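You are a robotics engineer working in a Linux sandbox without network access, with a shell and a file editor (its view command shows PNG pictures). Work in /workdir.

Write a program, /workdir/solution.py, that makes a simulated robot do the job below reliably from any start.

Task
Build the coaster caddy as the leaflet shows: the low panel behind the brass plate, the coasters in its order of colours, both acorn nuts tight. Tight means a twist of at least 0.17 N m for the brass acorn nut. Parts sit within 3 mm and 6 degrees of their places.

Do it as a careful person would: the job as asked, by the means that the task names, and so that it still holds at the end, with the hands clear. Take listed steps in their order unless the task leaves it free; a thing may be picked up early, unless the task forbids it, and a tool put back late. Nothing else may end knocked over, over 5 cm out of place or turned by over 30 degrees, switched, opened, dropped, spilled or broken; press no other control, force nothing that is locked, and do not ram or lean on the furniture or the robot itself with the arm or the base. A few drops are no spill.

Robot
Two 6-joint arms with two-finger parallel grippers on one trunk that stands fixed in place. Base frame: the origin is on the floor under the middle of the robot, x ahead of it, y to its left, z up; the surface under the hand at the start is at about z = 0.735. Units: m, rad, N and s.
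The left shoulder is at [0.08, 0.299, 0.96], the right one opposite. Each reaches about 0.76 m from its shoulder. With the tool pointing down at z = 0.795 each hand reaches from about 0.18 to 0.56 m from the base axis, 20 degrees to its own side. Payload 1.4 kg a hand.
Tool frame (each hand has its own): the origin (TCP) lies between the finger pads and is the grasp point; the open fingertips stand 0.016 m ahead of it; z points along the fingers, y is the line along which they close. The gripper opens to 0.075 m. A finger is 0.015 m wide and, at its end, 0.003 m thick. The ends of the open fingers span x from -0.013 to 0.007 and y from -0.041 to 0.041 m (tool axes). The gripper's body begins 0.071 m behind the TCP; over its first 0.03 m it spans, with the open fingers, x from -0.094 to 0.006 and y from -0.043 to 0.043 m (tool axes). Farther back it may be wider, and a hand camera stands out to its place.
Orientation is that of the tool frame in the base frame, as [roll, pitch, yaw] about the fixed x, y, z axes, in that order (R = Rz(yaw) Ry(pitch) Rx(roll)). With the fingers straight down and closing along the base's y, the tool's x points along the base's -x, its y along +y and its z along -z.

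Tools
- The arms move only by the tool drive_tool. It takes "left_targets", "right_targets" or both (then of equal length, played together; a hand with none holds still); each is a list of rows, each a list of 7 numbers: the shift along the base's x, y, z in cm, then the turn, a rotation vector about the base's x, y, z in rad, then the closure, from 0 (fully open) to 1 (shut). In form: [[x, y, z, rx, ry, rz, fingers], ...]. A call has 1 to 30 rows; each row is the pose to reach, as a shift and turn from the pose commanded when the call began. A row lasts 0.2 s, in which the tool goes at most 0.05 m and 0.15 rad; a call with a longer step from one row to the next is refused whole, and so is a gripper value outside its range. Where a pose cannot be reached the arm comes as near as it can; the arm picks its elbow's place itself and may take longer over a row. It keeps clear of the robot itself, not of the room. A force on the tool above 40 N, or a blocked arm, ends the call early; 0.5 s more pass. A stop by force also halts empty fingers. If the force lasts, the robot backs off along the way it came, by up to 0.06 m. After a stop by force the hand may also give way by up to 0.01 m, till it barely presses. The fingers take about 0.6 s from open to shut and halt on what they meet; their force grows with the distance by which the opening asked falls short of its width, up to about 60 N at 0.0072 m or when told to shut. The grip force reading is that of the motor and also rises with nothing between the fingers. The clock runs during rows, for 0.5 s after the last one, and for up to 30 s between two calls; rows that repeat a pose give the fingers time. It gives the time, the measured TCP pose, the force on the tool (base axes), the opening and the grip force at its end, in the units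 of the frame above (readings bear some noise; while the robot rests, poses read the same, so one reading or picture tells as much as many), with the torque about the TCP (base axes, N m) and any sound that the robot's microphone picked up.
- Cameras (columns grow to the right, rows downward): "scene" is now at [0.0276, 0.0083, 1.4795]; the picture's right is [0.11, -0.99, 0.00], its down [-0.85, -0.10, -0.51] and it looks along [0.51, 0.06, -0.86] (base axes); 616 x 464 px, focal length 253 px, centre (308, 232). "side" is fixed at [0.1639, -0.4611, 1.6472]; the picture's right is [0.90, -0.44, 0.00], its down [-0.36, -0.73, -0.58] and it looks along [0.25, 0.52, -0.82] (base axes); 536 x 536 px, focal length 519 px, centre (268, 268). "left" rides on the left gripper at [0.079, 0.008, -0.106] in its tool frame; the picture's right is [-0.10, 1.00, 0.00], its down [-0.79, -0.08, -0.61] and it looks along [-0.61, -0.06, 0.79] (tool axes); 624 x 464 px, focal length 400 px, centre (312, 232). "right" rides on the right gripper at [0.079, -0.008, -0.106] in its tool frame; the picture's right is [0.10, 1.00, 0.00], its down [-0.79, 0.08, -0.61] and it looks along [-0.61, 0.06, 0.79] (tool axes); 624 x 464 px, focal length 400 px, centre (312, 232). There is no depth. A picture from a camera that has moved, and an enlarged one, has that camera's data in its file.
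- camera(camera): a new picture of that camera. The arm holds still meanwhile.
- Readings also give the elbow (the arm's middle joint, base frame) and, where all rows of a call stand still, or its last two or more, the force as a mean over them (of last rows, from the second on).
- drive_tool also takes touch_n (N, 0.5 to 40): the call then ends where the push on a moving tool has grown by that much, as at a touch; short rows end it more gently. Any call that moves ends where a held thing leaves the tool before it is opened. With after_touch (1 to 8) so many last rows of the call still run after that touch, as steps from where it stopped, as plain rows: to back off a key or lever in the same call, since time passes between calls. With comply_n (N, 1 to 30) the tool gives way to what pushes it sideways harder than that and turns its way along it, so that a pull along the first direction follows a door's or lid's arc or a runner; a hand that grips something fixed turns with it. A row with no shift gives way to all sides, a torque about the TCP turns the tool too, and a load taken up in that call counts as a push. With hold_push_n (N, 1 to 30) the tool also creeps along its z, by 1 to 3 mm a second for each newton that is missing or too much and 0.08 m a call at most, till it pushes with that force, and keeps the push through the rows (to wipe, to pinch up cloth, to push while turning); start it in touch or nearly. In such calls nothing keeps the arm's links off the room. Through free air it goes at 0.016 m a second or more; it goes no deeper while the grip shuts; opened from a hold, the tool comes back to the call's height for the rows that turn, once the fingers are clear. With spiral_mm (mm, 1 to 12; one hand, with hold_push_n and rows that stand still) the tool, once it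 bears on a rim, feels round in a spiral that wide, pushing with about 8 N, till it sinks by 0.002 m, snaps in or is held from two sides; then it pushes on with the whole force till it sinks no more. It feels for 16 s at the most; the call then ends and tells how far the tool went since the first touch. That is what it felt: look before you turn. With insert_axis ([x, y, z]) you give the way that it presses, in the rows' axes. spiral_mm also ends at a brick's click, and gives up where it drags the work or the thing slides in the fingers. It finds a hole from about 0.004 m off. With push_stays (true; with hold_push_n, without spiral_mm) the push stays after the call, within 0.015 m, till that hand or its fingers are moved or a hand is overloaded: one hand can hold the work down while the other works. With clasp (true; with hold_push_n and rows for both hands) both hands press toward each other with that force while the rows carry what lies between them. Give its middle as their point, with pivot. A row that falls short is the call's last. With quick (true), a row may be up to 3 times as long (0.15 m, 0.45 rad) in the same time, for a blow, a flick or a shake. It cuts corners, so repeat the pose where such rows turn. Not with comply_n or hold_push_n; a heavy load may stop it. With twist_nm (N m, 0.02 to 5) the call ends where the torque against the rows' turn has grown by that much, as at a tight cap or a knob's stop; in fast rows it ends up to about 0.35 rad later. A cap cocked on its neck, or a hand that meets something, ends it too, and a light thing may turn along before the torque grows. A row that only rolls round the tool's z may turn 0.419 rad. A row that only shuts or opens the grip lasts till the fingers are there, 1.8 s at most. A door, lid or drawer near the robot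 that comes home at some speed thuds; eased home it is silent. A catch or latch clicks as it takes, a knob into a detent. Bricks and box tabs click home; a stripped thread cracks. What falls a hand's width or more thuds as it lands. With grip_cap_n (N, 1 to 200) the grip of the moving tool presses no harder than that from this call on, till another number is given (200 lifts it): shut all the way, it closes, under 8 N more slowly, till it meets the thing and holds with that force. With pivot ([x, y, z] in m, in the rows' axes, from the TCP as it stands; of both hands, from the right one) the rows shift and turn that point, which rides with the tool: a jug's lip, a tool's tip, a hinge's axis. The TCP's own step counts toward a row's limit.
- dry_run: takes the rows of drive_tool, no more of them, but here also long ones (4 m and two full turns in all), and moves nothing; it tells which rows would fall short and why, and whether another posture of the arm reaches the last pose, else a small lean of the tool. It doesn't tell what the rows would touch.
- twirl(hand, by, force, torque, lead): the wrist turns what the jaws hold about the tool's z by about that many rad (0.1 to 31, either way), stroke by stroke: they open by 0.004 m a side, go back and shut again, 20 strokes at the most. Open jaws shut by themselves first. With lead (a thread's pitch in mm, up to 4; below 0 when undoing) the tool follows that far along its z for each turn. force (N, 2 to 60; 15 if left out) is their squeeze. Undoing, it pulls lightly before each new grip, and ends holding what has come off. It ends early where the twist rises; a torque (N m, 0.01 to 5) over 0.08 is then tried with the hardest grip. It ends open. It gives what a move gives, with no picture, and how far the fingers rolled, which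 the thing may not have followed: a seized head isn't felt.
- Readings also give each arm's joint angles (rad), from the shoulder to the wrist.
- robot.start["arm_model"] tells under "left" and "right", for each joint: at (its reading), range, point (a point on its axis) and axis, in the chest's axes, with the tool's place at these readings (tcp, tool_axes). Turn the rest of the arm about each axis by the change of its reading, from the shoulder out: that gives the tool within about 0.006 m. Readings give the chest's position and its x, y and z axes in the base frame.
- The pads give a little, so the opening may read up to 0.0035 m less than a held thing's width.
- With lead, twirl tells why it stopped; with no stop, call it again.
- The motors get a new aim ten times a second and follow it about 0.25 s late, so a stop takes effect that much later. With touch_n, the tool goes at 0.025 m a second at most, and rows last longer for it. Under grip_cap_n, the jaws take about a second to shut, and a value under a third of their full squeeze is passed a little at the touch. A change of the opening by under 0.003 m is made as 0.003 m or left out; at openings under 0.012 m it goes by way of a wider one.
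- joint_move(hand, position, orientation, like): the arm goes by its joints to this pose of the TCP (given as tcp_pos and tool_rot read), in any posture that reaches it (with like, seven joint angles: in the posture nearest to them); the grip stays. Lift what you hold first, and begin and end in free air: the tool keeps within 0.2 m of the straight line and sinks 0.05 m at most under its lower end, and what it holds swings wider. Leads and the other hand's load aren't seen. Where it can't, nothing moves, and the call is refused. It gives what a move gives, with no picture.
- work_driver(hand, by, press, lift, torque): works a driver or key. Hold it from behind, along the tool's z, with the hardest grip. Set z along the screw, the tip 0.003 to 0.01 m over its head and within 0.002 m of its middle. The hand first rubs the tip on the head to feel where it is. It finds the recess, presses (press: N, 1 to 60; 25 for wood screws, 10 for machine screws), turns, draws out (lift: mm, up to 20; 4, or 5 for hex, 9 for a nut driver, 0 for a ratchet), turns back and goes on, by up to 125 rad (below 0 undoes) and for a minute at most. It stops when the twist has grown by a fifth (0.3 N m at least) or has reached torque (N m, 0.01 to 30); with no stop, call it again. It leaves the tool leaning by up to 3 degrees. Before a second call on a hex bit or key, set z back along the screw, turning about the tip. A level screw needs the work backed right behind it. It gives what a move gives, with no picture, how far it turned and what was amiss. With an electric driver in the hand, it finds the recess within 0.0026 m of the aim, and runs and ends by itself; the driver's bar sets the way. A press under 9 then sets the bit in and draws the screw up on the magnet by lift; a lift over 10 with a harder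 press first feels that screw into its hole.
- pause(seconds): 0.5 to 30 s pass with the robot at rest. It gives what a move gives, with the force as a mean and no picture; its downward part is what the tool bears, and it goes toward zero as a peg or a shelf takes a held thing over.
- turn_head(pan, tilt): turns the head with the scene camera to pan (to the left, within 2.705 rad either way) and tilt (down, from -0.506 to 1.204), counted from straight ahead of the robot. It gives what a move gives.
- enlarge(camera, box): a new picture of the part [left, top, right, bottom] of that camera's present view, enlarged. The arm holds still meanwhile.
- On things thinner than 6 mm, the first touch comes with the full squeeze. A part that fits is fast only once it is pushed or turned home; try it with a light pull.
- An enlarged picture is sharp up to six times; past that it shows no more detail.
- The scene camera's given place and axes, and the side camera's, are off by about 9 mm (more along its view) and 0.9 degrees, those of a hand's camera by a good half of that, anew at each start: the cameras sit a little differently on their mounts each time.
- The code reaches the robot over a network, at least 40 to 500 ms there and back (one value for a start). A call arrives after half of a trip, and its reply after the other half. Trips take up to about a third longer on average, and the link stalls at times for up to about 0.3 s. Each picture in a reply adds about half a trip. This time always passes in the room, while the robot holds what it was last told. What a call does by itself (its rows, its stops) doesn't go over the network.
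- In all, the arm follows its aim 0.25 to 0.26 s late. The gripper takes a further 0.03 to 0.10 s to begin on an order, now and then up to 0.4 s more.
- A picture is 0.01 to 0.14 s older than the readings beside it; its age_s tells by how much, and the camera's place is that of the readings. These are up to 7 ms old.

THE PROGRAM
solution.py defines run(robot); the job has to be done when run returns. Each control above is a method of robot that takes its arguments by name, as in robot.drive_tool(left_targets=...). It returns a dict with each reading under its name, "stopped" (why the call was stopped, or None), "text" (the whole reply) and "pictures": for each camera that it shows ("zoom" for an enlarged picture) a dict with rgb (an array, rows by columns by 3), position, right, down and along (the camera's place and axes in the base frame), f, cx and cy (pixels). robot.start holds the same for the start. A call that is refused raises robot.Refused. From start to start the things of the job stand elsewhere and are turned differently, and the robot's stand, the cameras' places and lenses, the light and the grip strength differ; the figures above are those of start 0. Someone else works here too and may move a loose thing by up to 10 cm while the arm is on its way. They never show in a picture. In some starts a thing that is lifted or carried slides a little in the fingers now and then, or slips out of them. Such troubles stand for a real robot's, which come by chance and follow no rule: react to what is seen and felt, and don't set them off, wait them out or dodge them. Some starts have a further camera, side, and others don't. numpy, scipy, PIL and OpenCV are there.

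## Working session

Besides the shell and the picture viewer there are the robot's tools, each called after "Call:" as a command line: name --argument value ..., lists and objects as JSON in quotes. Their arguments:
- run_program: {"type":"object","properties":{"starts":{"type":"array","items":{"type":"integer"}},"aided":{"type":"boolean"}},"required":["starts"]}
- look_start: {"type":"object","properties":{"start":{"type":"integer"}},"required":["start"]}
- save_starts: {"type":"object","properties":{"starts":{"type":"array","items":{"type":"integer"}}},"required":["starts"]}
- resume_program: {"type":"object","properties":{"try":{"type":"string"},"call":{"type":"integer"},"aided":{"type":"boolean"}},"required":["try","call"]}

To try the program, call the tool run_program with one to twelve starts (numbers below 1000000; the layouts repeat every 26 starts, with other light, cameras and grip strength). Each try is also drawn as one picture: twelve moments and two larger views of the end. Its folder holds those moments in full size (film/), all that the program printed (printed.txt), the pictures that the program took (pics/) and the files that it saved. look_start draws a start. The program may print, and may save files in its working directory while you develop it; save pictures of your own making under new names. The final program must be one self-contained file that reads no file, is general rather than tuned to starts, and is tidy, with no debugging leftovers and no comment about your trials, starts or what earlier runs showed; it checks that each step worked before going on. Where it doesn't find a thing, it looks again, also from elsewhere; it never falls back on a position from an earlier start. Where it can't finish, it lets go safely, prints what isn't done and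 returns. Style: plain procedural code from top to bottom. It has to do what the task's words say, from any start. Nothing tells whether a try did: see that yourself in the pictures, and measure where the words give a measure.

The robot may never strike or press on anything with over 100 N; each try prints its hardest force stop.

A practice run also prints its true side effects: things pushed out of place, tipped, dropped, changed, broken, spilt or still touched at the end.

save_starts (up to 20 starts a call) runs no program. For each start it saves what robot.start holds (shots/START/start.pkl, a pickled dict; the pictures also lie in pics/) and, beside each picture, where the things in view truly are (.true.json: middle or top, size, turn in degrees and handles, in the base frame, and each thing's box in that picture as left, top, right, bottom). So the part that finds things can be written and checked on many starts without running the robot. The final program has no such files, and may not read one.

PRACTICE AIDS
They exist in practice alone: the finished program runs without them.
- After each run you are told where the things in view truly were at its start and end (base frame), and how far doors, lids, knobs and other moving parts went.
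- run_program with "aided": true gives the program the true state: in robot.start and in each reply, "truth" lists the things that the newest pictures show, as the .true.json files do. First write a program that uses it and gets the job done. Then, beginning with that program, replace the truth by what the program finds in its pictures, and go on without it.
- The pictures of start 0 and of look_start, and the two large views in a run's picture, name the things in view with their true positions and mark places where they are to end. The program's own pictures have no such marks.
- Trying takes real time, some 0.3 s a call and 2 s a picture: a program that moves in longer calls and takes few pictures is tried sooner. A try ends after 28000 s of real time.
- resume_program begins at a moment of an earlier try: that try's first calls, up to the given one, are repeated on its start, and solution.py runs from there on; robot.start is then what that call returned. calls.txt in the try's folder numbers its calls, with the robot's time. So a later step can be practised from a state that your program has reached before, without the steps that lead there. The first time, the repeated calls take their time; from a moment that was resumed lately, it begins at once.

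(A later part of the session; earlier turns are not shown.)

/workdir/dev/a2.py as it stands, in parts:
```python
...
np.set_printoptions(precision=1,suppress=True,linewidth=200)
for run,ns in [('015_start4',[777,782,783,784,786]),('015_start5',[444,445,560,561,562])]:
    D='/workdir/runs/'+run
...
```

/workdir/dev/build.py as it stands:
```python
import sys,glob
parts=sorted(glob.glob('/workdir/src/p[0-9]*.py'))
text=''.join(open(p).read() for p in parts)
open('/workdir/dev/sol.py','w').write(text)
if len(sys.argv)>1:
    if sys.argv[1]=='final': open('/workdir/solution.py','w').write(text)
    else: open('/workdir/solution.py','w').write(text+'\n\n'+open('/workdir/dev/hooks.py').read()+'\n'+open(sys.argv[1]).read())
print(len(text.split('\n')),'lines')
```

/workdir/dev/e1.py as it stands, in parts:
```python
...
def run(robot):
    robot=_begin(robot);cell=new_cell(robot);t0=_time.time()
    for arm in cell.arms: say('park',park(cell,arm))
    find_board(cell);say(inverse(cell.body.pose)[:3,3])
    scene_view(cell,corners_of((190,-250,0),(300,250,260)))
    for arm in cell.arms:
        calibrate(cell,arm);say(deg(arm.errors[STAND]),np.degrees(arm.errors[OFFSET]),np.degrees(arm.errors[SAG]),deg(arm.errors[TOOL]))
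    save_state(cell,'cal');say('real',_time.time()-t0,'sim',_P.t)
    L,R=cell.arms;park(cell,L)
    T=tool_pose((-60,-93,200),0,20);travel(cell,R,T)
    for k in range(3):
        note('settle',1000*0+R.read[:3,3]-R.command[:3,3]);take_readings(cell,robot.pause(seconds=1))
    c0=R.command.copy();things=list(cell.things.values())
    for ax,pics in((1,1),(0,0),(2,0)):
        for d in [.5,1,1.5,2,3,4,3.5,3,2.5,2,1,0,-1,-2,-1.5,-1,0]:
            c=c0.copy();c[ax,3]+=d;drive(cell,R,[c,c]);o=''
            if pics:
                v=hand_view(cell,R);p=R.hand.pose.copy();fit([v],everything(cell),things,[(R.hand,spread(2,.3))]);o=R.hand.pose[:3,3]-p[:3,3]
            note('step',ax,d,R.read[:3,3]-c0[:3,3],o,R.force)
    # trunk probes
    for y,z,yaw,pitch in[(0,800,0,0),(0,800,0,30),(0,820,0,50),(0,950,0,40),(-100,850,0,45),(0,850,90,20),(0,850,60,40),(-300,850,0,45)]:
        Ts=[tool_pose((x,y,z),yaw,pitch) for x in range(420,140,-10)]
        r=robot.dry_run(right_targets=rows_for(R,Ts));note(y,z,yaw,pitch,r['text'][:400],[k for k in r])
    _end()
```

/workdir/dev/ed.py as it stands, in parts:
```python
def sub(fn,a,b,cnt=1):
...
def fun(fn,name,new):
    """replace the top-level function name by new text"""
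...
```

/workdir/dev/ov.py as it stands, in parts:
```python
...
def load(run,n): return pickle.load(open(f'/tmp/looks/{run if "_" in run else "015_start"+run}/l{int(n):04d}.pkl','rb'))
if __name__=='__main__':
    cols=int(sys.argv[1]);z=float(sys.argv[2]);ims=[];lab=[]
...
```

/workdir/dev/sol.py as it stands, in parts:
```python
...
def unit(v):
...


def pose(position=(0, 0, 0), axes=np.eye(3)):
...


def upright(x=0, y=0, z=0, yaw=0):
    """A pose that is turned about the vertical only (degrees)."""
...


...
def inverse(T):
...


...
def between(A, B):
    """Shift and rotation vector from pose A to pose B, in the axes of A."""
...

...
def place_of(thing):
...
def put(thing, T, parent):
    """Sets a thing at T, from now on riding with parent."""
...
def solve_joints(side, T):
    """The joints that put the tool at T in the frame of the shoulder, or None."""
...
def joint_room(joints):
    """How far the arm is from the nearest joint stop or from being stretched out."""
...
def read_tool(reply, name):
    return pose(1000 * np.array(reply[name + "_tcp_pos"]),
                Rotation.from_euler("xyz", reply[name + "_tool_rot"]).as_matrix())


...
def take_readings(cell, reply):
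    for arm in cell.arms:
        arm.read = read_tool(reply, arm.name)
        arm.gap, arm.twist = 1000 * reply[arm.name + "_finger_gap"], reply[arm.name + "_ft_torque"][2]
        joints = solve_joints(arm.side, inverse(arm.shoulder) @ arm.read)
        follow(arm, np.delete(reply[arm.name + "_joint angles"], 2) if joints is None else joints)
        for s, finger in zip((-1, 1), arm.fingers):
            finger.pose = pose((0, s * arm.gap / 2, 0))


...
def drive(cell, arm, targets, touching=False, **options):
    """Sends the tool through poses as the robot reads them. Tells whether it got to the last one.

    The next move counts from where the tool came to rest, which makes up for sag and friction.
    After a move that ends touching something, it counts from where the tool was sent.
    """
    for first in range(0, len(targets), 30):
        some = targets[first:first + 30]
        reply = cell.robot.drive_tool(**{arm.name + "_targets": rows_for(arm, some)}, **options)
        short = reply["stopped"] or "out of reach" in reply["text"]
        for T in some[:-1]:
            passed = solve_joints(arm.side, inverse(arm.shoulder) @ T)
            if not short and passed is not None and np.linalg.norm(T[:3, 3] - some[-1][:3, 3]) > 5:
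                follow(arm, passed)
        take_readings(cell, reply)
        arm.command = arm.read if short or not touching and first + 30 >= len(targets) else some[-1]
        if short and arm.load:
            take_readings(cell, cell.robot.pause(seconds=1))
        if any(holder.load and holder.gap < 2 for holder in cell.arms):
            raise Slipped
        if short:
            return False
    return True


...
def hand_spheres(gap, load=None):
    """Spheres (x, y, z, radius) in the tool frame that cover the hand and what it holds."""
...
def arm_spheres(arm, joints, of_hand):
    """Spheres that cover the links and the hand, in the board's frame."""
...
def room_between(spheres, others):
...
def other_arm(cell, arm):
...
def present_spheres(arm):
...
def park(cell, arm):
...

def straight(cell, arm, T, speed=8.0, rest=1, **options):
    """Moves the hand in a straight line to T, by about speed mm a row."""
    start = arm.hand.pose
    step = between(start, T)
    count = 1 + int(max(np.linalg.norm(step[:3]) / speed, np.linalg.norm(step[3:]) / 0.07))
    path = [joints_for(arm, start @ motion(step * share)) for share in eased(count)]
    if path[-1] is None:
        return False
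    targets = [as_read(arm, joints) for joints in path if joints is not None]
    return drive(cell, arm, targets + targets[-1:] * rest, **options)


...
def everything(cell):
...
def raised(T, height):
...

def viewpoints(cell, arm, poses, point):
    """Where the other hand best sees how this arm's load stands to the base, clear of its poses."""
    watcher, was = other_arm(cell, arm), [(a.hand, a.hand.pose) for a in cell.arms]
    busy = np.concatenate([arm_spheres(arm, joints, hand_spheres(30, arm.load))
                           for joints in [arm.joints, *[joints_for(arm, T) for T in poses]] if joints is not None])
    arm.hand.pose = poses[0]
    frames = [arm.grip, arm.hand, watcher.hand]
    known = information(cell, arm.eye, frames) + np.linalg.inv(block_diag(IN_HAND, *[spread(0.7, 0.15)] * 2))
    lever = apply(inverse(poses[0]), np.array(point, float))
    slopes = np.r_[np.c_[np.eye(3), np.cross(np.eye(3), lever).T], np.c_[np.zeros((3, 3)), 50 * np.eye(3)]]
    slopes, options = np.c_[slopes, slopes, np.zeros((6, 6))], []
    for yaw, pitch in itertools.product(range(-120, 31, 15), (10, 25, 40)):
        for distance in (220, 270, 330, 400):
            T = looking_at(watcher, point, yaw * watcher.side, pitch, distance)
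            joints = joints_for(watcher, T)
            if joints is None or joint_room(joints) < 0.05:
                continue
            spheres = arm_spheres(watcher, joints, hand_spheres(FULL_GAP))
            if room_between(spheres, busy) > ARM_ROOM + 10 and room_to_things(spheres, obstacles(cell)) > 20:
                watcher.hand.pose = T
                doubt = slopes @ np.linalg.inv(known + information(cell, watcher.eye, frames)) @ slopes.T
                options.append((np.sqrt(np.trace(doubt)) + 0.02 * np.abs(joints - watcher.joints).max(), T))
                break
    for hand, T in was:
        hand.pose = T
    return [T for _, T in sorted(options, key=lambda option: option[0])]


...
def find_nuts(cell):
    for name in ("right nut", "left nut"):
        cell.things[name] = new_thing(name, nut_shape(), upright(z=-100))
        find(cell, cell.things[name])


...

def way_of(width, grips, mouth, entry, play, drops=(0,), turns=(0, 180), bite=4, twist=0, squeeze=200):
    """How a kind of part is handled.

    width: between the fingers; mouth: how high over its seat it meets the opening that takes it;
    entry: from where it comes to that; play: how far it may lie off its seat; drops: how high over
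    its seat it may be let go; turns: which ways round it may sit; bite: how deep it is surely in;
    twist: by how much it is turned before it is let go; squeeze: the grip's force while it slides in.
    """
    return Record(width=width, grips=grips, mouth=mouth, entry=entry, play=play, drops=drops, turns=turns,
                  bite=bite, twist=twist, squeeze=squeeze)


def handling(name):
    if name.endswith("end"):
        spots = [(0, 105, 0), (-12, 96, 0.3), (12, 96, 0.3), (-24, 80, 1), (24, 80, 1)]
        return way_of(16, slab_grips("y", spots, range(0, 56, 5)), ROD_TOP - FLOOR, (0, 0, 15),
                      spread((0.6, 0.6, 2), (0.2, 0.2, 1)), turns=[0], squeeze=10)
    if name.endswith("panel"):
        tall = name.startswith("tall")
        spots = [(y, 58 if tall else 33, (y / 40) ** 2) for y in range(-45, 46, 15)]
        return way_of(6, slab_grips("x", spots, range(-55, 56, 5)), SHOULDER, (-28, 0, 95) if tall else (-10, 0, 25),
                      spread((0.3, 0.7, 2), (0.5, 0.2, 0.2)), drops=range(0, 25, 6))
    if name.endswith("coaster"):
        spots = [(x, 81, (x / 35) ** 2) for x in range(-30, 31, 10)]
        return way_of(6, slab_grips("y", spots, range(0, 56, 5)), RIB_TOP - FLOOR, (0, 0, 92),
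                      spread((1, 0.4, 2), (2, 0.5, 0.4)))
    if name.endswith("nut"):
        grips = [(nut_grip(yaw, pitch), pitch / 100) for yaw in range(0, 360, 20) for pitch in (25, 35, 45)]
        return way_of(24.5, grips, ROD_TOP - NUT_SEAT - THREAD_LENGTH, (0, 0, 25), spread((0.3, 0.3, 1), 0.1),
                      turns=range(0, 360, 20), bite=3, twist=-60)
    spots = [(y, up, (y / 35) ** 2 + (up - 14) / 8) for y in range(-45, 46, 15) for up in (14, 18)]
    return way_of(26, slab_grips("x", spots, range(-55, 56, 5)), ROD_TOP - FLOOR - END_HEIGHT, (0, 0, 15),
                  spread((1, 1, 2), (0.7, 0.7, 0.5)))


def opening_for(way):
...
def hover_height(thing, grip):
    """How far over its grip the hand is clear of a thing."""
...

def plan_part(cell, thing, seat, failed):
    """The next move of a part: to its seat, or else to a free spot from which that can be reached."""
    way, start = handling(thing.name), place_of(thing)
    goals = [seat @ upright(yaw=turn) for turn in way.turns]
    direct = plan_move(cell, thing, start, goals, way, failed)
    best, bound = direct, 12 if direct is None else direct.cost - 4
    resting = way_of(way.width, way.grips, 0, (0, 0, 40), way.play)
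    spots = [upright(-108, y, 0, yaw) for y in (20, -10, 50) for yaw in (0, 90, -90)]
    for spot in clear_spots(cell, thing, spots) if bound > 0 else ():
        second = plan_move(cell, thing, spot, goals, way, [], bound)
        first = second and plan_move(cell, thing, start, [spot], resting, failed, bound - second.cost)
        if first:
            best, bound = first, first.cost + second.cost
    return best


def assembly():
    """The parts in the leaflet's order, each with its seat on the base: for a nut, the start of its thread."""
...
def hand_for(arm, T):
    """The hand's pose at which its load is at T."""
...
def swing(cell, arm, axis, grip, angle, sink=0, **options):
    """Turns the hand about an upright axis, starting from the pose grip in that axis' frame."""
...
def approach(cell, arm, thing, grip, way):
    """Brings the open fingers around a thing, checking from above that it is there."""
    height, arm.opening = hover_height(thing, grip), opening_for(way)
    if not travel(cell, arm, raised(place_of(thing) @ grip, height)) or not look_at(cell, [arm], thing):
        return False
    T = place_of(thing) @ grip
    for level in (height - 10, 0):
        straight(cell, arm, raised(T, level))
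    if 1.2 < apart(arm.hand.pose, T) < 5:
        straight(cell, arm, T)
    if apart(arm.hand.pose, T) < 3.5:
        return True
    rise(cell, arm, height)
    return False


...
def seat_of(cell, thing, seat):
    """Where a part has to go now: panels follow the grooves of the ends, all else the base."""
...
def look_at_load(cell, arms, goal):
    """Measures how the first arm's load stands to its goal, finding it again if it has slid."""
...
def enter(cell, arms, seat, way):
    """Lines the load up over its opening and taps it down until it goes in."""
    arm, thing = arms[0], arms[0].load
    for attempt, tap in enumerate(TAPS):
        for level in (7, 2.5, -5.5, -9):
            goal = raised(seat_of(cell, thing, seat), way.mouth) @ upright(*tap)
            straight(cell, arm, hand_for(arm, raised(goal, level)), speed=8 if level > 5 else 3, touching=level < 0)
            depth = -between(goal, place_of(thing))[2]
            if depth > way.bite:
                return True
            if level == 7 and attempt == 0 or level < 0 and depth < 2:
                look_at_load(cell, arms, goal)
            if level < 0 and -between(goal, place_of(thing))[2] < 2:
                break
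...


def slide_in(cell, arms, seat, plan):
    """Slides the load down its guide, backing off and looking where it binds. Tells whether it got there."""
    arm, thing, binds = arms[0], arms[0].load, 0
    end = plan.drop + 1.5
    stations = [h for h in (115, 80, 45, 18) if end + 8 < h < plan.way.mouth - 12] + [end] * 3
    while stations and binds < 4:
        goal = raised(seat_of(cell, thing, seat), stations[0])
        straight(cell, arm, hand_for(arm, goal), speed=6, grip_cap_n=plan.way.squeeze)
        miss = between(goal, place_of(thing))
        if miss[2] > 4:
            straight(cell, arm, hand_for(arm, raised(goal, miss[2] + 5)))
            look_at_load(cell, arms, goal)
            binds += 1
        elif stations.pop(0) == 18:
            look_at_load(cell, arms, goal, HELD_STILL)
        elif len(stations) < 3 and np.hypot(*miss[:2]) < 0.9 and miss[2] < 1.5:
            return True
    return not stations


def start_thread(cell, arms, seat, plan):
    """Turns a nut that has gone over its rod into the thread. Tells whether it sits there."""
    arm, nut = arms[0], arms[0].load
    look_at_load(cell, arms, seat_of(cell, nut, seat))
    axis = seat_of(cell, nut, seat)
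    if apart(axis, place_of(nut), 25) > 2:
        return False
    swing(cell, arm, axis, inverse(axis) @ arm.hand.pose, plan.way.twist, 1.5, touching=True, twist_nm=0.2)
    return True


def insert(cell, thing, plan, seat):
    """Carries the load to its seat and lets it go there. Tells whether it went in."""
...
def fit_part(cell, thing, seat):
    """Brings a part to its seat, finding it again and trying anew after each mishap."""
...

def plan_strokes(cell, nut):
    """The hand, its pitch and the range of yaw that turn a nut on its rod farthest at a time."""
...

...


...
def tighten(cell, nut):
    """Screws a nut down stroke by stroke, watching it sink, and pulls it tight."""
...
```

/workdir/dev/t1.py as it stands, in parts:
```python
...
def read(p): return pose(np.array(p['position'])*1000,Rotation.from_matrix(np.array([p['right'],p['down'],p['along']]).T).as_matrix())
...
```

```bash
cd /workdir/dev; cat > /tmp/edit2.py <<'E'
import sys; sys.path.insert(0,'/workdir/dev')
from ed import *
sub('p6','bite=4, twist=0, squeeze=200):','bite=4, twist=0, squeeze=200, back=0):')
sub('p6','''squeeze: the grip's force while it slides in.
''','''squeeze: the grip's force while it slides in;
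    back: how far the hand holds back meanwhile, as friction bends the wrist ahead and would wedge the part.
''')
sub('p6','bite=bite, twist=twist, squeeze=squeeze)','bite=bite, twist=twist, squeeze=squeeze, back=back)')
sub('p6','turns=[0], squeeze=10)','turns=[0], squeeze=10, back=2.5)')
sub('p6','bite=3, twist=-60)','bite=3, twist=-30)')
fun('p7','slide_in','''
def slide_in(cell, arms, seat, plan):
    """Slides the load down its guide, backing off and looking where it binds. Tells whether it got there."""
    arm, thing, way, binds = arms[0], arms[0].load, plan.way, 0
    end, backward = plan.drop + 1.5, unit(arm.hand.pose[:3, 0] * (1, 1, 0))
    stations = [h for h in (134, 115, 80, 45, 18) if end + 8 < h < way.mouth - 12] + [end] * 3
    while stations and binds < 4:
        held_back = way.back * (1 + binds / 2) * np.clip((stations[0] - 20) / 80, 0, 1)
        goal = pose(held_back * backward) @ raised(seat_of(cell, thing, seat), stations[0])
        straight(cell, arm, hand_for(arm, goal), speed=6, touching=True, grip_cap_n=way.squeeze)
        miss = between(goal, place_of(thing))
        if miss[2] > 4:
            straight(cell, arm, hand_for(arm, raised(goal, miss[2] + 5)))
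            look_at_load(cell, arms, goal)
            binds += 1
            continue
        arm.command = arm.read
        if stations.pop(0) == 18:
            look_at_load(cell, arms, goal)
        elif len(stations) < 3 and np.hypot(*miss[:2]) < 0.9 and miss[2] < 1.5:
            return True
    return not stations
''')
fun('p7','start_thread','''
def start_thread(cell, arms, seat, plan):
    """Turns a nut that has gone over its rod into the thread."""
    arm, axis = arms[0], seat_of(cell, arms[0].load, seat)
    swing(cell, arm, axis, inverse(axis) @ arm.hand.pose, plan.way.twist, 1.5, touching=True, twist_nm=0.2)
    return True
''')
sub('p7','''            straight(cell, arm, hand_for(arm, raised(goal, level)), speed=8 if level > 5 else 3, touching=level < 0)
            depth = -between(goal, place_of(thing))[2]
            if depth > way.bite:
                return True
''','''            target = hand_for(arm, raised(goal, level))
            if not straight(cell, arm, target, speed=8 if level > 5 else 3, touching=level < 0) and level > 0:
                return False
            depth = -between(goal, place_of(thing))[2]
            if depth > way.bite:
                return True
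''')
sub('p7','''    height, arm.opening = hover_height(thing, grip), opening_for(way)
''','''    height, arm.opening = hover_height(thing, grip), opening_for(way)
    park(cell, other_arm(cell, arm))
''')
E
python3 /tmp/edit2.py; python3 build.py
cat > ksim.py <<'E'
"""kinematic simulator: python3 ksim.py RUN [seed] [from-part]"""
import sys,pickle,glob,time,copy,numpy as np
import sol as S
from sol import *
np.set_printoptions(precision=1,suppress=True,linewidth=200)
class Refused(Exception):pass
class Fake:
    Refused=Refused
    def __init__(s,cell):
        s.cell=cell;s.cmd={a.name:a.read.copy() for a in cell.arms};s.gap={a.name:a.gap for a in cell.arms};s.width=None;s.t=0;s.least=999;s.nut=None;s.twist=0;s.thing=99;s.rows=0
    def reply(s,stopped=None):
        r={'stopped':stopped,'text':''}
        for a in s.cell.arms:
            T=s.cmd[a.name];r[a.name+'_tcp_pos']=T[:3,3]/1000;r[a.name+'_tool_rot']=Rotation.from_matrix(T[:3,:3]).as_euler('xyz')
            r[a.name+'_finger_gap']=s.gap[a.name]/1000;r[a.name+'_ft_torque']=[0,0,s.twist]
        return r
    def pause(s,seconds): return s.reply()
    def drive_tool(s,**k):
        a=s.cell.arms['right_targets' in k];rows=np.array(k[a.name+'_targets']);T0=s.cmd[a.name];last=T0
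        s.t+=.2*len(rows)+.7;other=present_spheres(other_arm(s.cell,a));stopped=None
        for r in rows:
            T=pose(T0[:3,3]+10*r[:3],Rotation.from_rotvec(r[3:6]).as_matrix()@T0[:3,:3]);d=between(last,T)
            assert np.linalg.norm(d[:3])<50 and np.linalg.norm(d[3:])<.15,('long row',d)
            j=solve_joints(a.side,inverse(a.shoulder)@T);assert j is not None and joint_room(j)>-.01,'reach'
            s.least=min(s.least,room_between(arm_spheres(a,j,hand_spheres(a.gap,a.load)),other))
            if s.nut is not None and rows[-1,6]==1: s.nut+=np.degrees((last[:3,:3]@d[3:])[2])/360
            last=T
            if s.nut is not None and s.nut<0 and 'twist_nm' in k: stopped='twist';break
        s.twist=max(0,-s.nut*10) if s.nut is not None else 0
        s.cmd[a.name]=last;s.gap[a.name]=s.width if rows[-1,6]==1 else 75*(1-rows[-1,6])
        return s.reply(stopped)
def stub(cell,views,loose=()):
    return Record(count={t.name:100 for t in everything(cell)},share={t.name:.9 for t in everything(cell)})
S.refine=stub;S.hand_view=lambda *a:None;S.scene_view=lambda *a:None
def desc(p):
    if not p: return 'NONE'
    g=p.grip;z=g[:3,2];y=g[:3,1]
    yaw=np.degrees(np.arctan2(-y[0],y[1]));pit=np.degrees(np.arctan2(z@[np.cos(np.radians(yaw)),np.sin(np.radians(yaw)),0],-z[2]))
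    return f"{p.arm.name[0]}{g[:3,3].round().astype(int)}y{yaw:.0f}p{pit:.0f}c{p.cost:.1f}r{p.room:.0f}"+('' if p.way.mouth else f'->{p.goal[:2,3].round()}')
LOG=[]
def wrap(name,f):
    fn=getattr(S,name)
    def w(*a,**k):
        r=fn(*a,**k);x=f(r,*a,**k)
        if x: LOG.append(x)
        return r
    setattr(S,name,w)
wrap('plan_part',lambda r,*a:desc(r))
wrap('travel',lambda r,cell,arm,T:None if r else f'travel-fail {arm.name[0]}{T[:3,3].round()}')
wrap('park',lambda r,cell,arm:None if r else f'park-fail {arm.name[0]}')
wrap('straight',lambda r,cell,arm,T,**k:None if r else f'straight-fail {arm.name[0]}{T[:3,3].round()}')
wrap('viewpoints',lambda r,*a:f'views{len(r)}' if len(r)<3 else None)
wrap('watch',lambda r,*a:None if len(r)==2 else 'NO-WATCH')
wrap('plan_strokes',lambda r,*a:r and f'strokes {r.arm.name[0]} p{r.pitch} m{r.middle} s{r.stroke}')
wrap('insert',lambda r,*a:None if r else 'INSERT-FAIL')
wrap('take',lambda r,*a:None if r else 'TAKE-FAIL')
S.find=lambda *a:LOG.append('find')
def load(run,seed):
    cell=pickle.load(open(glob.glob(f'/workdir/runs/{run}/state*ready.pkl')[0],'rb'))
    if seed:
        rng=np.random.default_rng(seed);b=cell.things['base']
        b.pose=b.pose@upright(*rng.normal(0,5,2),0,rng.normal(0,2))
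    cell.robot=Fake(cell);return cell
def go(cell,first=None,verbose=True):
    R=cell.robot;seats=assembly();on=first is None
    for name,seat in seats.items():
        th=cell.things[name];on=on or name==first
        if not on:
            put(th,place_of(cell.things['base'])@raised(seat,-6*name.endswith('nut')),cell.things['base']);continue
        R.width=handling(name).width;R.least=999;t=R.t;c=time.process_time();LOG.clear()
        try:
            S.fit_part(cell,th,seat)
            if name.endswith('nut'): R.nut=6;S.tighten(cell,th);R.nut=None
        except Unfinished as e:
            LOG.append('UNFINISHED '+str(e));R.nut=None
            for a in cell.arms: a.load=None
            put(th,place_of(cell.things['base'])@seat,cell.things['base'])
        bad=any(k in x for x in LOG for k in('fail','FAIL','NO','UNF','views'))
        if verbose or bad: print(f'{name[:14]:14} t{R.t-t:.0f} cpu{time.process_time()-c:.0f} arms{R.least:.0f}',*LOG)
if __name__=='__main__':
    for run in sys.argv[1].split(','):
        cell=load('015_start'+run,int(sys.argv[2]) if len(sys.argv)>2 else 0)
        print('==',run,'stand',cell.body.pose[:3,3],'nuts',[cell.things[n].pose[:3,3] for n in('right nut','left nut')])
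        go(cell,sys.argv[3] if len(sys.argv)>3 else None);print('total',round(cell.robot.t))
E
export OMP_NUM_THREADS=1; (python3 ksim.py 0,17 > /tmp/k1.txt 2>&1 &  python3 ksim.py 2,24 > /tmp/k2.txt 2>&1; wait); cat /tmp/k1.txt /tmp/k2.txt | cut -c1-220
```

```text
1752 lines
== 0 stand [-434.   -64.9 -744. ] nuts [array([ -15.1, -310.1,   -0. ]), array([  50., -310.,   -0.])]
right end      t18 cpu4 arms471 r[  0   0 105]y-0p45c0.6r8 TAKE-FAIL find r[  0   0 105]y-0p55c0.6r8 TAKE-FAIL find r[  0   0 105]y-0p35c0.7r8 TAKE-FAIL find r[-12   0  96]y-0p40c0.9r8 TAKE-FAIL find r[-12   0  96]y-0p50
left end       t16 cpu36 arms431 r[  0   0 105]y-0p30c0.5r8->[-108.  -10.] TAKE-FAIL find r[  0   0 105]y-0p20c0.5r8->[-108.  -10.] TAKE-FAIL find r[  0   0 105]y-0p40c0.5r8->[-108.  -10.] TAKE-FAIL find r[  0   0 105]y-
tall panel     t31 cpu21 arms447 l[ 0  0 58]y-90p35c0.7r8 TAKE-FAIL find l[ 0 15 58]y-90p30c0.8r8 TAKE-FAIL find l[ 0  0 58]y-90p25c1.0r8 TAKE-FAIL find l[  0 -15  58]y-90p30c1.2r7 TAKE-FAIL find l[ 0 30 58]y-90p25c1.3r8
low panel      t38 cpu46 arms499 l[ 0  0 33]y-90p10c1.4r5 TAKE-FAIL find l[ 0 15 33]y-90p5c1.5r5 TAKE-FAIL find l[ 0 15 33]y-90p20c1.4r4 TAKE-FAIL find l[ 0  0 33]y-90p20c1.5r5 TAKE-FAIL find l[ 0  0 33]y-90p30c1.6r5 TAK
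first black co t20 cpu6 arms486 l[ 0  0 81]y-0p20c0.5r8 TAKE-FAIL find l[10  0 81]y-0p25c0.5r8 TAKE-FAIL find l[-10   0  81]y-0p15c0.6r8 TAKE-FAIL find l[20  0 81]y-0p30c0.8r8 TAKE-FAIL find l[10  0 81]y-0p15c0.8r8 TAKE-
second black c t14 cpu7 arms493 l[ 0  0 81]y-0p15c0.6r7 TAKE-FAIL find l[-10   0  81]y-0p15c0.7r7 TAKE-FAIL find l[ 0  0 81]y-0p25c0.8r6 TAKE-FAIL find l[10  0 81]y-0p15c0.8r7 TAKE-FAIL find l[-10   0  81]y-0p25c0.6r7 TA
first green co t15 cpu6 arms499 l[ 0  0 81]y-0p30c0.5r8 TAKE-FAIL find l[ 0  0 81]y-0p20c0.7r8 TAKE-FAIL find l[-10   0  81]y-0p30c0.5r8 TAKE-FAIL find l[-10   0  81]y-0p20c0.7r8 TAKE-FAIL find l[10  0 81]y-0p30c0.6r8 TA
second green c t15 cpu7 arms502 l[ 0  0 81]y-0p15c0.4r8 TAKE-FAIL find l[-10   0  81]y-0p15c0.6r7 TAKE-FAIL find l[10  0 81]y-0p15c0.7r7 TAKE-FAIL find l[ 0  0 81]y-0p25c0.5r7 TAKE-FAIL find l[-10   0  81]y-0p5c0.7r7 TAK
first burgundy t15 cpu12 arms503 l[-30   0  81]y-0p45c2.0r5 TAKE-FAIL find l[-30   0  81]y-0p55c1.7r6 TAKE-FAIL find l[-20   0  81]y-0p50c2.2r3 TAKE-FAIL find l[-30   0  81]y-0p45c3.0r5 TAKE-FAIL find l[-30   0  81]y-0p5
second burgund t17 cpu11 arms513 l[-20   0  81]y-0p50c1.6r5 TAKE-FAIL find l[-30   0  81]y-0p40c1.7r5 TAKE-FAIL find l[-30   0  81]y-0p55c1.7r6 TAKE-FAIL find l[-30   0  81]y-0p30c1.9r5 TAKE-FAIL find l[-30   0  81]y-0p5
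handle         t48 cpu30 arms228 l[ 0  0 14]y-90p35c0.5r8 TAKE-FAIL find l[ 0  0 14]y-90p45c0.5r8 TAKE-FAIL find l[ 0  0 14]y-90p25c0.6r8 TAKE-FAIL find l[ 0 15 14]y-90p30c0.6r8 TAKE-FAIL find l[ 0 15 14]y-90p40c0.7r8 TA
right nut      t41 cpu12 arms243 r[-4 -3 19]y40p25c0.6r8 TAKE-FAIL find r[-5  2 19]y-20p25c0.7r8 TAKE-FAIL find r[-2 -4 19]y60p25c0.7r8 TAKE-FAIL find r[-5 -2 19]y20p25c0.7r8 TAKE-FAIL find r[-5  0 19]y-0p25c0.7r8 TAKE-F
left nut       t63 cpu20 arms483 r[-5  2 19]y-20p25c0.5r8->[-108.  -10.] TAKE-FAIL find r[ 1 -8 17]y100p45c1.8r8 TAKE-FAIL find r[-6  5 17]y-40p45c1.1r8 TAKE-FAIL find r[ 1 -8 17]y100p45c2.8r8 TAKE-FAIL find r[-6 -5 17]y
total 351
== 17 stand [-502.3  -10.  -744. ] nuts [array([  44.9, -327. ,   -0. ]), array([ -30.1, -329. ,   -0. ])]
right end      t17 cpu3 arms481 r[  0   0 105]y-0p45c0.6r8 TAKE-FAIL find r[  0   0 105]y-0p35c0.6r8 TAKE-FAIL find r[  0   0 105]y-0p55c0.6r8 TAKE-FAIL find r[-12   0  96]y-0p40c0.8r8 TAKE-FAIL find r[-12   0  96]y-0p50
left end       t16 cpu30 arms481 r[  0   0 105]y-0p30c0.5r8->[-108.  -10.] TAKE-FAIL find r[  0   0 105]y-0p40c0.5r8->[-108.  -10.] TAKE-FAIL find r[  0   0 105]y-0p20c0.5r8->[-108.  -10.] TAKE-FAIL find r[  0   0 105]y-
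tall panel     t26 cpu58 arms480 l[ 0  0 58]y-90p15c0.3r8->[-108.   50.] TAKE-FAIL find l[ 0  0 58]y-90p5c0.3r8->[-108.   50.] TAKE-FAIL find l[ 0  0 58]y-90p25c0.4r8->[-108.   50.] TAKE-FAIL find l[ 0  0 58]y-90p-5c0.4r
low panel      t59 cpu39 arms216 l[ 0  0 33]y-90p30c1.6r5 TAKE-FAIL find r[ 0  0 33]y90p50c1.7r7 TAKE-FAIL find l[ 0 15 33]y-90p20c1.8r4 TAKE-FAIL find l[ 0  0 33]y-90p20c1.8r5 TAKE-FAIL find l[  0 -15  33]y90p25c1.8r4 T
first black co t18 cpu6 arms457 l[-20   0  81]y-0p50c1.0r8 TAKE-FAIL find l[-10   0  81]y-0p40c1.1r6 TAKE-FAIL find l[-30   0  81]y-0p45c1.3r8 TAKE-FAIL find l[-20   0  81]y-0p35c1.1r7 TAKE-FAIL find l[-30   0  81]y-0p55
second black c t15 cpu6 arms475 l[ 0  0 81]y-0p40c1.5r4 TAKE-FAIL find l[-10   0  81]y-0p40c1.4r5 TAKE-FAIL find l[10  0 81]y-0p40c1.1r6 TAKE-FAIL find l[-10   0  81]y-0p30c1.5r5 TAKE-FAIL find l[-20   0  81]y-0p40c1.6r5
first green co t12 cpu4 arms477 l[-10   0  81]y-0p40c1.0r7 TAKE-FAIL find l[ 0  0 81]y-0p40c1.3r6 TAKE-FAIL find l[-20   0  81]y-0p40c1.2r7 TAKE-FAIL find l[-30   0  81]y-0p50c1.6r6 TAKE-FAIL find l[10  0 81]y-0p45c1.6r5
second green c t14 cpu6 arms481 l[ 0  0 81]y-0p35c0.9r6 TAKE-FAIL find l[-10   0  81]y-0p30c1.3r5 TAKE-FAIL find l[-10   0  81]y-0p40c1.0r6 TAKE-FAIL find l[10  0 81]y-0p40c1.4r5 TAKE-FAIL find l[-20   0  81]y-0p30c1.1r7
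first burgundy t13 cpu16 arms487 l[-30   0  81]y-0p55c2.4r4 TAKE-FAIL find l[-20   0  81]y-0p50c2.4r4 TAKE-FAIL find l[-30   0  81]y-0p45c2.4r4 TAKE-FAIL find l[-30   0  81]y-0p55c3.4r4 TAKE-FAIL find l[-20   0  81]y-0p5
second burgund t15 cpu8 arms493 l[-20   0  81]y-0p50c1.5r5 TAKE-FAIL find l[-30   0  81]y-0p35c1.8r5 TAKE-FAIL find l[-30   0  81]y-0p55c1.8r5 TAKE-FAIL find l[-30   0  81]y-0p45c1.9r5 TAKE-FAIL find l[-30   0  81]y-0p25
handle         t62 cpu37 arms246 r[ 0  0 14]y90p50c0.7r8 TAKE-FAIL find r[ 0  0 14]y90p40c0.8r8 TAKE-FAIL find l[ 0  0 14]y-90p50c0.8r8 TAKE-FAIL find r[  0 -15  14]y90p50c0.9r8 TAKE-FAIL find r[  0 -15  14]y90p40c0.9r8 
right nut      t47 cpu15 arms232 r[-5  2 19]y-20p25c0.6r8 TAKE-FAIL find r[-5  0 19]y-0p25c0.6r8 TAKE-FAIL find r[-4  3 19]y-40p25c0.6r8 TAKE-FAIL find r[-5 -2 19]y20p25c0.6r8 TAKE-FAIL find r[-4 -3 19]y40p25c0.6r8 TAKE-
left nut       t56 cpu7 arms513 r[-3 -6 18]y60p35c3.6r8 TAKE-FAIL find r[-3  6 18]y-60p35c3.7r7 TAKE-FAIL find r[-1 -8 17]y80p45c1.1r7 TAKE-FAIL find r[-6  5 17]y-40p45c1.0r7 TAKE-FAIL find r[-1 -8 17]y80p45c2.1r7 TAKE-F
total 371
== 2 stand [-501.7   40.3 -744. ] nuts [array([  49.9, -309.9,   -0. ]), array([ -27.1, -314.9,   -0. ])]
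right end      t16 cpu4 arms478 r[  0   0 105]y-0p40c0.5r8 TAKE-FAIL find r[  0   0 105]y-0p50c0.6r8 TAKE-FAIL find r[  0   0 105]y-0p30c0.6r8 TAKE-FAIL find r[-12   0  96]y-0p35c0.8r8 TAKE-FAIL find r[-12   0  96]y-0p45
left end       t17 cpu41 arms483 r[  0   0 105]y-0p30c0.5r8->[-108.   20.] TAKE-FAIL find r[  0   0 105]y-0p40c0.5r8->[-108.   20.] TAKE-FAIL find r[  0   0 105]y-0p20c0.5r8->[-108.   20.] TAKE-FAIL find r[  0   0 105]y-
tall panel     t25 cpu57 arms477 l[ 0  0 58]y-90p15c0.3r8->[-108.   50.] TAKE-FAIL find l[ 0  0 58]y-90p25c0.3r8->[-108.   50.] TAKE-FAIL find l[ 0  0 58]y-90p5c0.4r8->[-108.   50.] TAKE-FAIL find l[ 0  0 58]y-90p35c0.4r
low panel      t97 cpu29 arms225 r[ 0  0 33]y90p50c1.4r7 TAKE-FAIL find l[ 0  0 33]y-90p30c1.6r5 TAKE-FAIL find r[ 0  0 33]y90p40c1.8r6 TAKE-FAIL find r[ 0 15 33]y90p50c1.8r6 TAKE-FAIL find l[ 0 15 33]y-90p25c1.8r5 TAKE-
first black co t59 cpu14 arms263 l[-20   0  81]y-0p55c1.0r8 TAKE-FAIL find r[-20   0  81]y-0p55c1.2r8 TAKE-FAIL find l[-30   0  81]y-0p50c1.4r8 TAKE-FAIL find l[-10   0  81]y-0p40c1.3r6 TAKE-FAIL find l[-30   0  81]y-0p4
second black c t27 cpu6 arms268 l[ 0  0 81]y-0p40c1.4r5 TAKE-FAIL find l[-10   0  81]y-0p40c1.1r6 TAKE-FAIL find l[10  0 81]y-0p40c1.2r6 TAKE-FAIL find l[-20   0  81]y-0p45c1.6r5 TAKE-FAIL find l[-20   0  81]y-0p35c1.3r6
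first green co t13 cpu4 arms459 l[-20   0  81]y-0p45c1.7r5 TAKE-FAIL find l[-30   0  81]y-0p55c1.7r7 TAKE-FAIL find l[-10   0  81]y-0p45c1.7r5 TAKE-FAIL find l[ 0  0 81]y-0p50c1.4r5 TAKE-FAIL find l[-30   0  81]y-0p45c1.
second green c t14 cpu6 arms471 l[ 0  0 81]y-0p40c1.3r5 TAKE-FAIL find l[-10   0  81]y-0p40c1.3r5 TAKE-FAIL find l[-10   0  81]y-0p30c1.1r7 TAKE-FAIL find l[10  0 81]y-0p40c1.4r5 TAKE-FAIL find l[ 0  0 81]y-0p30c1.2r6 TA
first burgundy t13 cpu13 arms475 l[-30   0  81]y-0p55c1.9r6 TAKE-FAIL find l[-20   0  81]y-0p50c2.6r4 TAKE-FAIL find l[-30   0  81]y-0p45c2.9r4 TAKE-FAIL find l[-30   0  81]y-0p55c3.4r4 TAKE-FAIL find l[-20   0  81]y-0p5
second burgund t15 cpu7 arms479 l[-20   0  81]y-0p50c1.5r5 TAKE-FAIL find l[-30   0  81]y-0p55c1.8r6 TAKE-FAIL find l[-30   0  81]y-0p40c2.2r4 TAKE-FAIL find l[-30   0  81]y-0p30c1.9r5 TAKE-FAIL find l[-20   0  81]y-0p50
handle         t73 cpu34 arms478 r[ 0  0 14]y90p45c0.7r8 TAKE-FAIL find r[ 0  0 14]y-90p-30c0.8r8 TAKE-FAIL find r[ 0  0 14]y90p35c0.8r8 TAKE-FAIL find r[  0 -15  14]y-90p-30c0.8r8 TAKE-FAIL find r[  0 -15  14]y90p45c0.9
right nut      t32 cpu8 arms523 r[-5  2 19]y-20p25c0.6r8 TAKE-FAIL find r[-5  0 19]y-0p25c0.6r8 TAKE-FAIL find r[-5 -2 19]y20p25c0.6r8 TAKE-FAIL find r[-4 -3 19]y40p25c0.6r8 TAKE-FAIL find r[-4  3 19]y-40p25c0.6r8 TAKE-F
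left nut       t51 cpu6 arms509 r[-4 -7 17]y60p45c0.9r7 TAKE-FAIL find r[-1  8 17]y-80p45c1.0r7 TAKE-FAIL find r[-1 -8 17]y80p45c1.0r8 TAKE-FAIL find r[-6  5 17]y-40p45c0.9r8 TAKE-FAIL find r[-3  6 18]y-60p35c1.0r8 TAKE-
total 451
== 24 stand [-490.2  146.2 -744. ] nuts [array([  -0.1, -309. ,    0. ]), array([  68.9, -319.2,   -0. ])]
right end      t18 cpu4 arms477 r[  0   0 105]y-0p35c0.5r8 TAKE-FAIL find r[  0   0 105]y-0p45c0.5r8 TAKE-FAIL find r[  0   0 105]y-0p25c0.6r8 TAKE-FAIL find r[  0   0 105]y-0p55c0.6r8 TAKE-FAIL find r[-12   0  96]y-0p35
left end       t15 cpu38 arms506 r[  0   0 105]y-0p30c0.4r8->[-108.   50.] TAKE-FAIL find r[  0   0 105]y-0p20c0.5r8->[-108.   50.] TAKE-FAIL find r[  0   0 105]y-0p40c0.5r8->[-108.   50.] TAKE-FAIL find r[  0   0 105]y-
tall panel     t24 cpu57 arms442 l[ 0  0 58]y-90p30c0.4r8->[-108.   50.] TAKE-FAIL find l[ 0  0 58]y-90p20c0.5r8->[-108.   50.] TAKE-FAIL find l[ 0 15 58]y-90p30c0.6r8->[-108.   50.] TAKE-FAIL find l[ 0 15 58]y-90p20c0.6
low panel      t26 cpu28 arms260 r[ 0  0 33]y90p50c1.3r7 TAKE-FAIL find r[  0 -15  33]y90p35c1.4r5 TAKE-FAIL find r[ 0  0 33]y90p40c1.4r6 TAKE-FAIL find r[ 0 15 33]y90p50c1.5r6 TAKE-FAIL find r[ 0  0 33]y90p30c1.6r5 TAKE
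first black co t18 cpu7 arms285 r[-20   0  81]y-0p55c1.0r8 TAKE-FAIL find r[-30   0  81]y-0p40c1.3r8 TAKE-FAIL find r[-30   0  81]y-0p50c1.3r8 TAKE-FAIL find r[-20   0  81]y-0p55c2.0r8 TAKE-FAIL find r[-30   0  81]y-0p30
second black c t118 cpu9 arms248 l[-30   0  81]y-0p55c2.1r6 TAKE-FAIL find r[-30   0  81]y-0p55c1.7r8 TAKE-FAIL find l[-20   0  81]y-0p55c2.3r4 TAKE-FAIL find r[-10   0  81]y-0p55c1.9r5 TAKE-FAIL find l[-30   0  81]y-0p5
first green co t12 cpu5 arms264 r[-10   0  81]y-0p40c1.1r7 TAKE-FAIL find r[-20   0  81]y-0p40c1.4r6 TAKE-FAIL find r[ 0  0 81]y-0p45c1.1r6 TAKE-FAIL find r[-30   0  81]y-0p50c1.7r6 TAKE-FAIL find r[10  0 81]y-0p45c1.2r6
second green c t24 cpu5 arms321 l[-30   0  81]y-0p55c2.0r6 TAKE-FAIL find l[-30   0  81]y-0p45c2.0r6 TAKE-FAIL find l[-20   0  81]y-0p55c2.0r4 TAKE-FAIL find l[-20   0  81]y-0p45c2.0r5 TAKE-FAIL find l[-30   0  81]y-0p55
first burgundy t25 cpu23 arms279 r[-20   0  81]y-0p50c2.0r4 TAKE-FAIL find r[-30   0  81]y-0p55c2.5r4 TAKE-FAIL find r[-30   0  81]y-0p45c3.0r3 TAKE-FAIL find r[-30   0  81]y-0p55c2.8r6 TAKE-FAIL find r[-30   0  81]y-0p4
second burgund t26 cpu8 arms285 l[-30   0  81]y-0p45c1.9r6 TAKE-FAIL find l[-30   0  81]y-0p55c1.8r6 TAKE-FAIL find l[-20   0  81]y-0p50c2.3r4 TAKE-FAIL find l[-30   0  81]y-0p35c2.8r6 TAKE-FAIL find l[-30   0  81]y-0p45
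handle         t40 cpu39 arms476 r[ 0  0 14]y-90p-25c0.5r8 TAKE-FAIL find r[ 0  0 14]y-90p-15c0.5r8 TAKE-FAIL find r[ 0  0 14]y-90p-35c0.5r8 TAKE-FAIL find r[ 0  0 14]y90p30c0.7r8 TAKE-FAIL find r[  0 -15  14]y-90p-20c0.
right nut      t38 cpu11 arms527 r[-4  3 19]y-40p25c0.6r8 TAKE-FAIL find r[-5  0 19]y-0p25c0.6r8 TAKE-FAIL find r[-5  2 19]y-20p25c0.6r8 TAKE-FAIL find r[-5 -2 19]y20p25c0.6r8 TAKE-FAIL find r[-2  4 19]y-60p25c0.6r8 TAKE
left nut       t26 cpu5 arms526 r[-5  4 18]y-40p35c0.7r8 TAKE-FAIL find r[-7  0 18]y-0p35c0.8r8 TAKE-FAIL find r[-6  2 18]y-20p35c0.8r7 TAKE-FAIL find r[-6 -2 18]y20p35c0.8r8 TAKE-FAIL find r[-3  6 18]y-60p35c0.8r8 TAKE-
total 409
```

```bash
cd /workdir/dev; python3 - <<'E'
from ed import *
sub('/workdir/dev/ksim.py','def stub(cell,views,loose=()):\n','def stub(cell,views,loose=()):\n    for f,_ in loose: f.pose=f.pose.copy()\n')
sub('/workdir/dev/ksim.py',"arms{R.least:.0f}',*LOG)","arms{R.least:.0f}',' '.join(LOG).replace('  ',' ').replace('[ ','[').replace('[ ','[')[:150])")
E
export OMP_NUM_THREADS=1; (python3 ksim.py 0,17 > /tmp/k1.txt 2>&1 &  python3 ksim.py 2,24 > /tmp/k2.txt 2>&1; wait); cat /tmp/k1.txt /tmp/k2.txt | cut -c1-180
```

```text
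== 0 stand [-434.   -64.9 -744. ] nuts [array([ -15.1, -310.1,   -0. ]), array([  50., -310.,   -0.])]
right end      t37 cpu2 arms87 r[0  0 105]y-0p45c0.6r8
left end       t77 cpu8 arms88 r[0  0 105]y-0p30c0.5r8->[-108. -10.] l[0  0 105]y180p30c0.5r8
tall panel     t42 cpu6 arms102 l[0 0 58]y-90p35c0.8r7
low panel      t37 cpu8 arms108 l[0 0 33]y-90p10c1.4r5
first black co t37 cpu3 arms84 l[0 0 81]y-0p20c0.5r8
second black c t36 cpu3 arms85 l[0 0 81]y-0p15c0.5r8
first green co t33 cpu2 arms87 l[0 0 81]y-0p35c0.5r8
second green c t37 cpu3 arms81 l[0 0 81]y-0p15c0.5r8
first burgundy t37 cpu3 arms92 l[-30  0 81]y-0p45c2.0r5
second burgund t39 cpu3 arms82 l[-30  0 81]y-0p55c1.7r6
handle         t36 cpu4 arms93 l[0 0 14]y-90p35c0.5r8
right nut      t319 cpu7 arms93 r[-4 -3 19]y40p25c0.6r8 strokes r p20 m35.0 s135
left nut       t25 cpu29 arms260 r[-5 2 19]y-20p25c0.5r8->[-108. -10.] NONE UNFINISHED no hand can take the left nut to its place
total 792
== 17 stand [-502.3  -10.  -744. ] nuts [array([  44.9, -327. ,   -0. ]), array([ -30.1, -329. ,   -0. ])]
right end      t37 cpu1 arms142 r[0  0 105]y-0p45c0.6r8
left end       t77 cpu6 arms94 r[0  0 105]y-0p30c0.5r8->[-108. -10.] l[0  0 105]y180p45c0.7r8
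tall panel     t73 cpu10 arms87 l[0 0 58]y-90p15c0.3r8->[-108.  50.] r[0 0 58]y90p50c1.4r7
low panel      t38 cpu7 arms77 l[0 0 33]y-90p30c1.6r5
first black co t38 cpu3 arms84 l[-20  0 81]y-0p55c1.0r8
second black c t35 cpu3 arms100 l[0 0 81]y-0p40c0.9r6
first green co t34 cpu3 arms82 l[-10  0 81]y-0p40c1.0r7
second green c t38 cpu3 arms81 l[0 0 81]y-0p35c0.8r6
first burgundy t36 cpu3 arms84 l[-30  0 81]y-0p50c2.5r4
second burgund t39 cpu3 arms86 l[-30  0 81]y-0p55c1.7r6
handle         t34 cpu5 arms98 r[0 0 14]y90p50c0.7r8
right nut      t322 cpu8 arms86 r[-5 2 19]y-20p25c0.6r8 strokes r p20 m25.0 s135
left nut       t316 cpu7 arms95 r[-3 -6 18]y60p35c3.6r7 strokes l p30 m-25.0 s135
total 1118
== 2 stand [-501.7   40.3 -744. ] nuts [array([  49.9, -309.9,   -0. ]), array([ -27.1, -314.9,   -0. ])]
right end      t37 cpu1 arms141 r[0  0 105]y-0p40c0.5r8
left end       t76 cpu9 arms96 r[0  0 105]y-0p30c0.5r8->[-108.  20.] l[0  0 105]y180p45c0.7r8
tall panel     t72 cpu11 arms86 l[0 0 58]y-90p15c0.3r8->[-108.  50.] r[0 0 58]y90p50c1.3r7
low panel      t42 cpu5 arms91 r[0 0 33]y90p50c1.4r7
first black co t36 cpu2 arms110 l[-20  0 81]y-0p55c1.0r8
second black c t34 cpu2 arms110 l[0 0 81]y-0p40c1.1r6
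first green co t33 cpu3 arms81 l[0 0 81]y-0p50c1.3r5
second green c t36 cpu2 arms86 l[0 0 81]y-0p35c0.9r6
first burgundy t35 cpu3 arms82 l[-30  0 81]y-0p55c2.7r4
second burgund t37 cpu3 arms84 l[-30  0 81]y-0p55c1.7r6
handle         t36 cpu5 arms103 r[0 0 14]y90p45c0.7r8
right nut      t324 cpu7 arms84 r[-5 2 19]y-20p25c0.6r8 strokes r p20 m22.5 s135
left nut       t320 cpu8 arms93 r[-3 6 18]y-60p35c1.0r7 strokes l p30 m-30.0 s135
total 1120
== 24 stand [-490.2  146.2 -744. ] nuts [array([  -0.1, -309. ,    0. ]), array([  68.9, -319.2,   -0. ])]
right end      t38 cpu1 arms131 r[0  0 105]y-0p35c0.5r8
left end       t79 cpu6 arms115 r[0  0 105]y-0p30c0.4r8->[-108.  50.] l[0  0 105]y180p55c1.1r7 views2
tall panel     t74 cpu8 arms127 l[0 0 58]y-90p30c0.4r8->[-108.  50.] r[0 0 58]y90p50c1.3r8
low panel      t43 cpu4 arms82 r[0 0 33]y90p50c1.3r5
first black co t41 cpu2 arms100 r[-10  0 81]y-0p35c0.9r7
second black c t38 cpu2 arms104 r[-30  0 81]y-0p55c1.7r8
first green co t37 cpu2 arms96 r[-10  0 81]y-0p40c1.4r6
second green c t35 cpu2 arms98 l[-30  0 81]y-0p55c1.8r7 views2
first burgundy t45 cpu2 arms104 r[-30  0 81]y-0p55c2.0r5
second burgund t37 cpu3 arms109 l[-30  0 81]y-0p55c1.9r6 views2
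handle         t46 cpu5 arms97 r[0 0 14]y-90p-25c0.5r8
right nut      t327 cpu9 arms95 r[-4 3 19]y-40p25c0.6r8 views2 strokes r p20 m7.5 s135
left nut       t313 cpu10 arms82 r[-5 4 18]y-40p35c0.8r7 strokes r p40 m30.0 s135
total 1152
```

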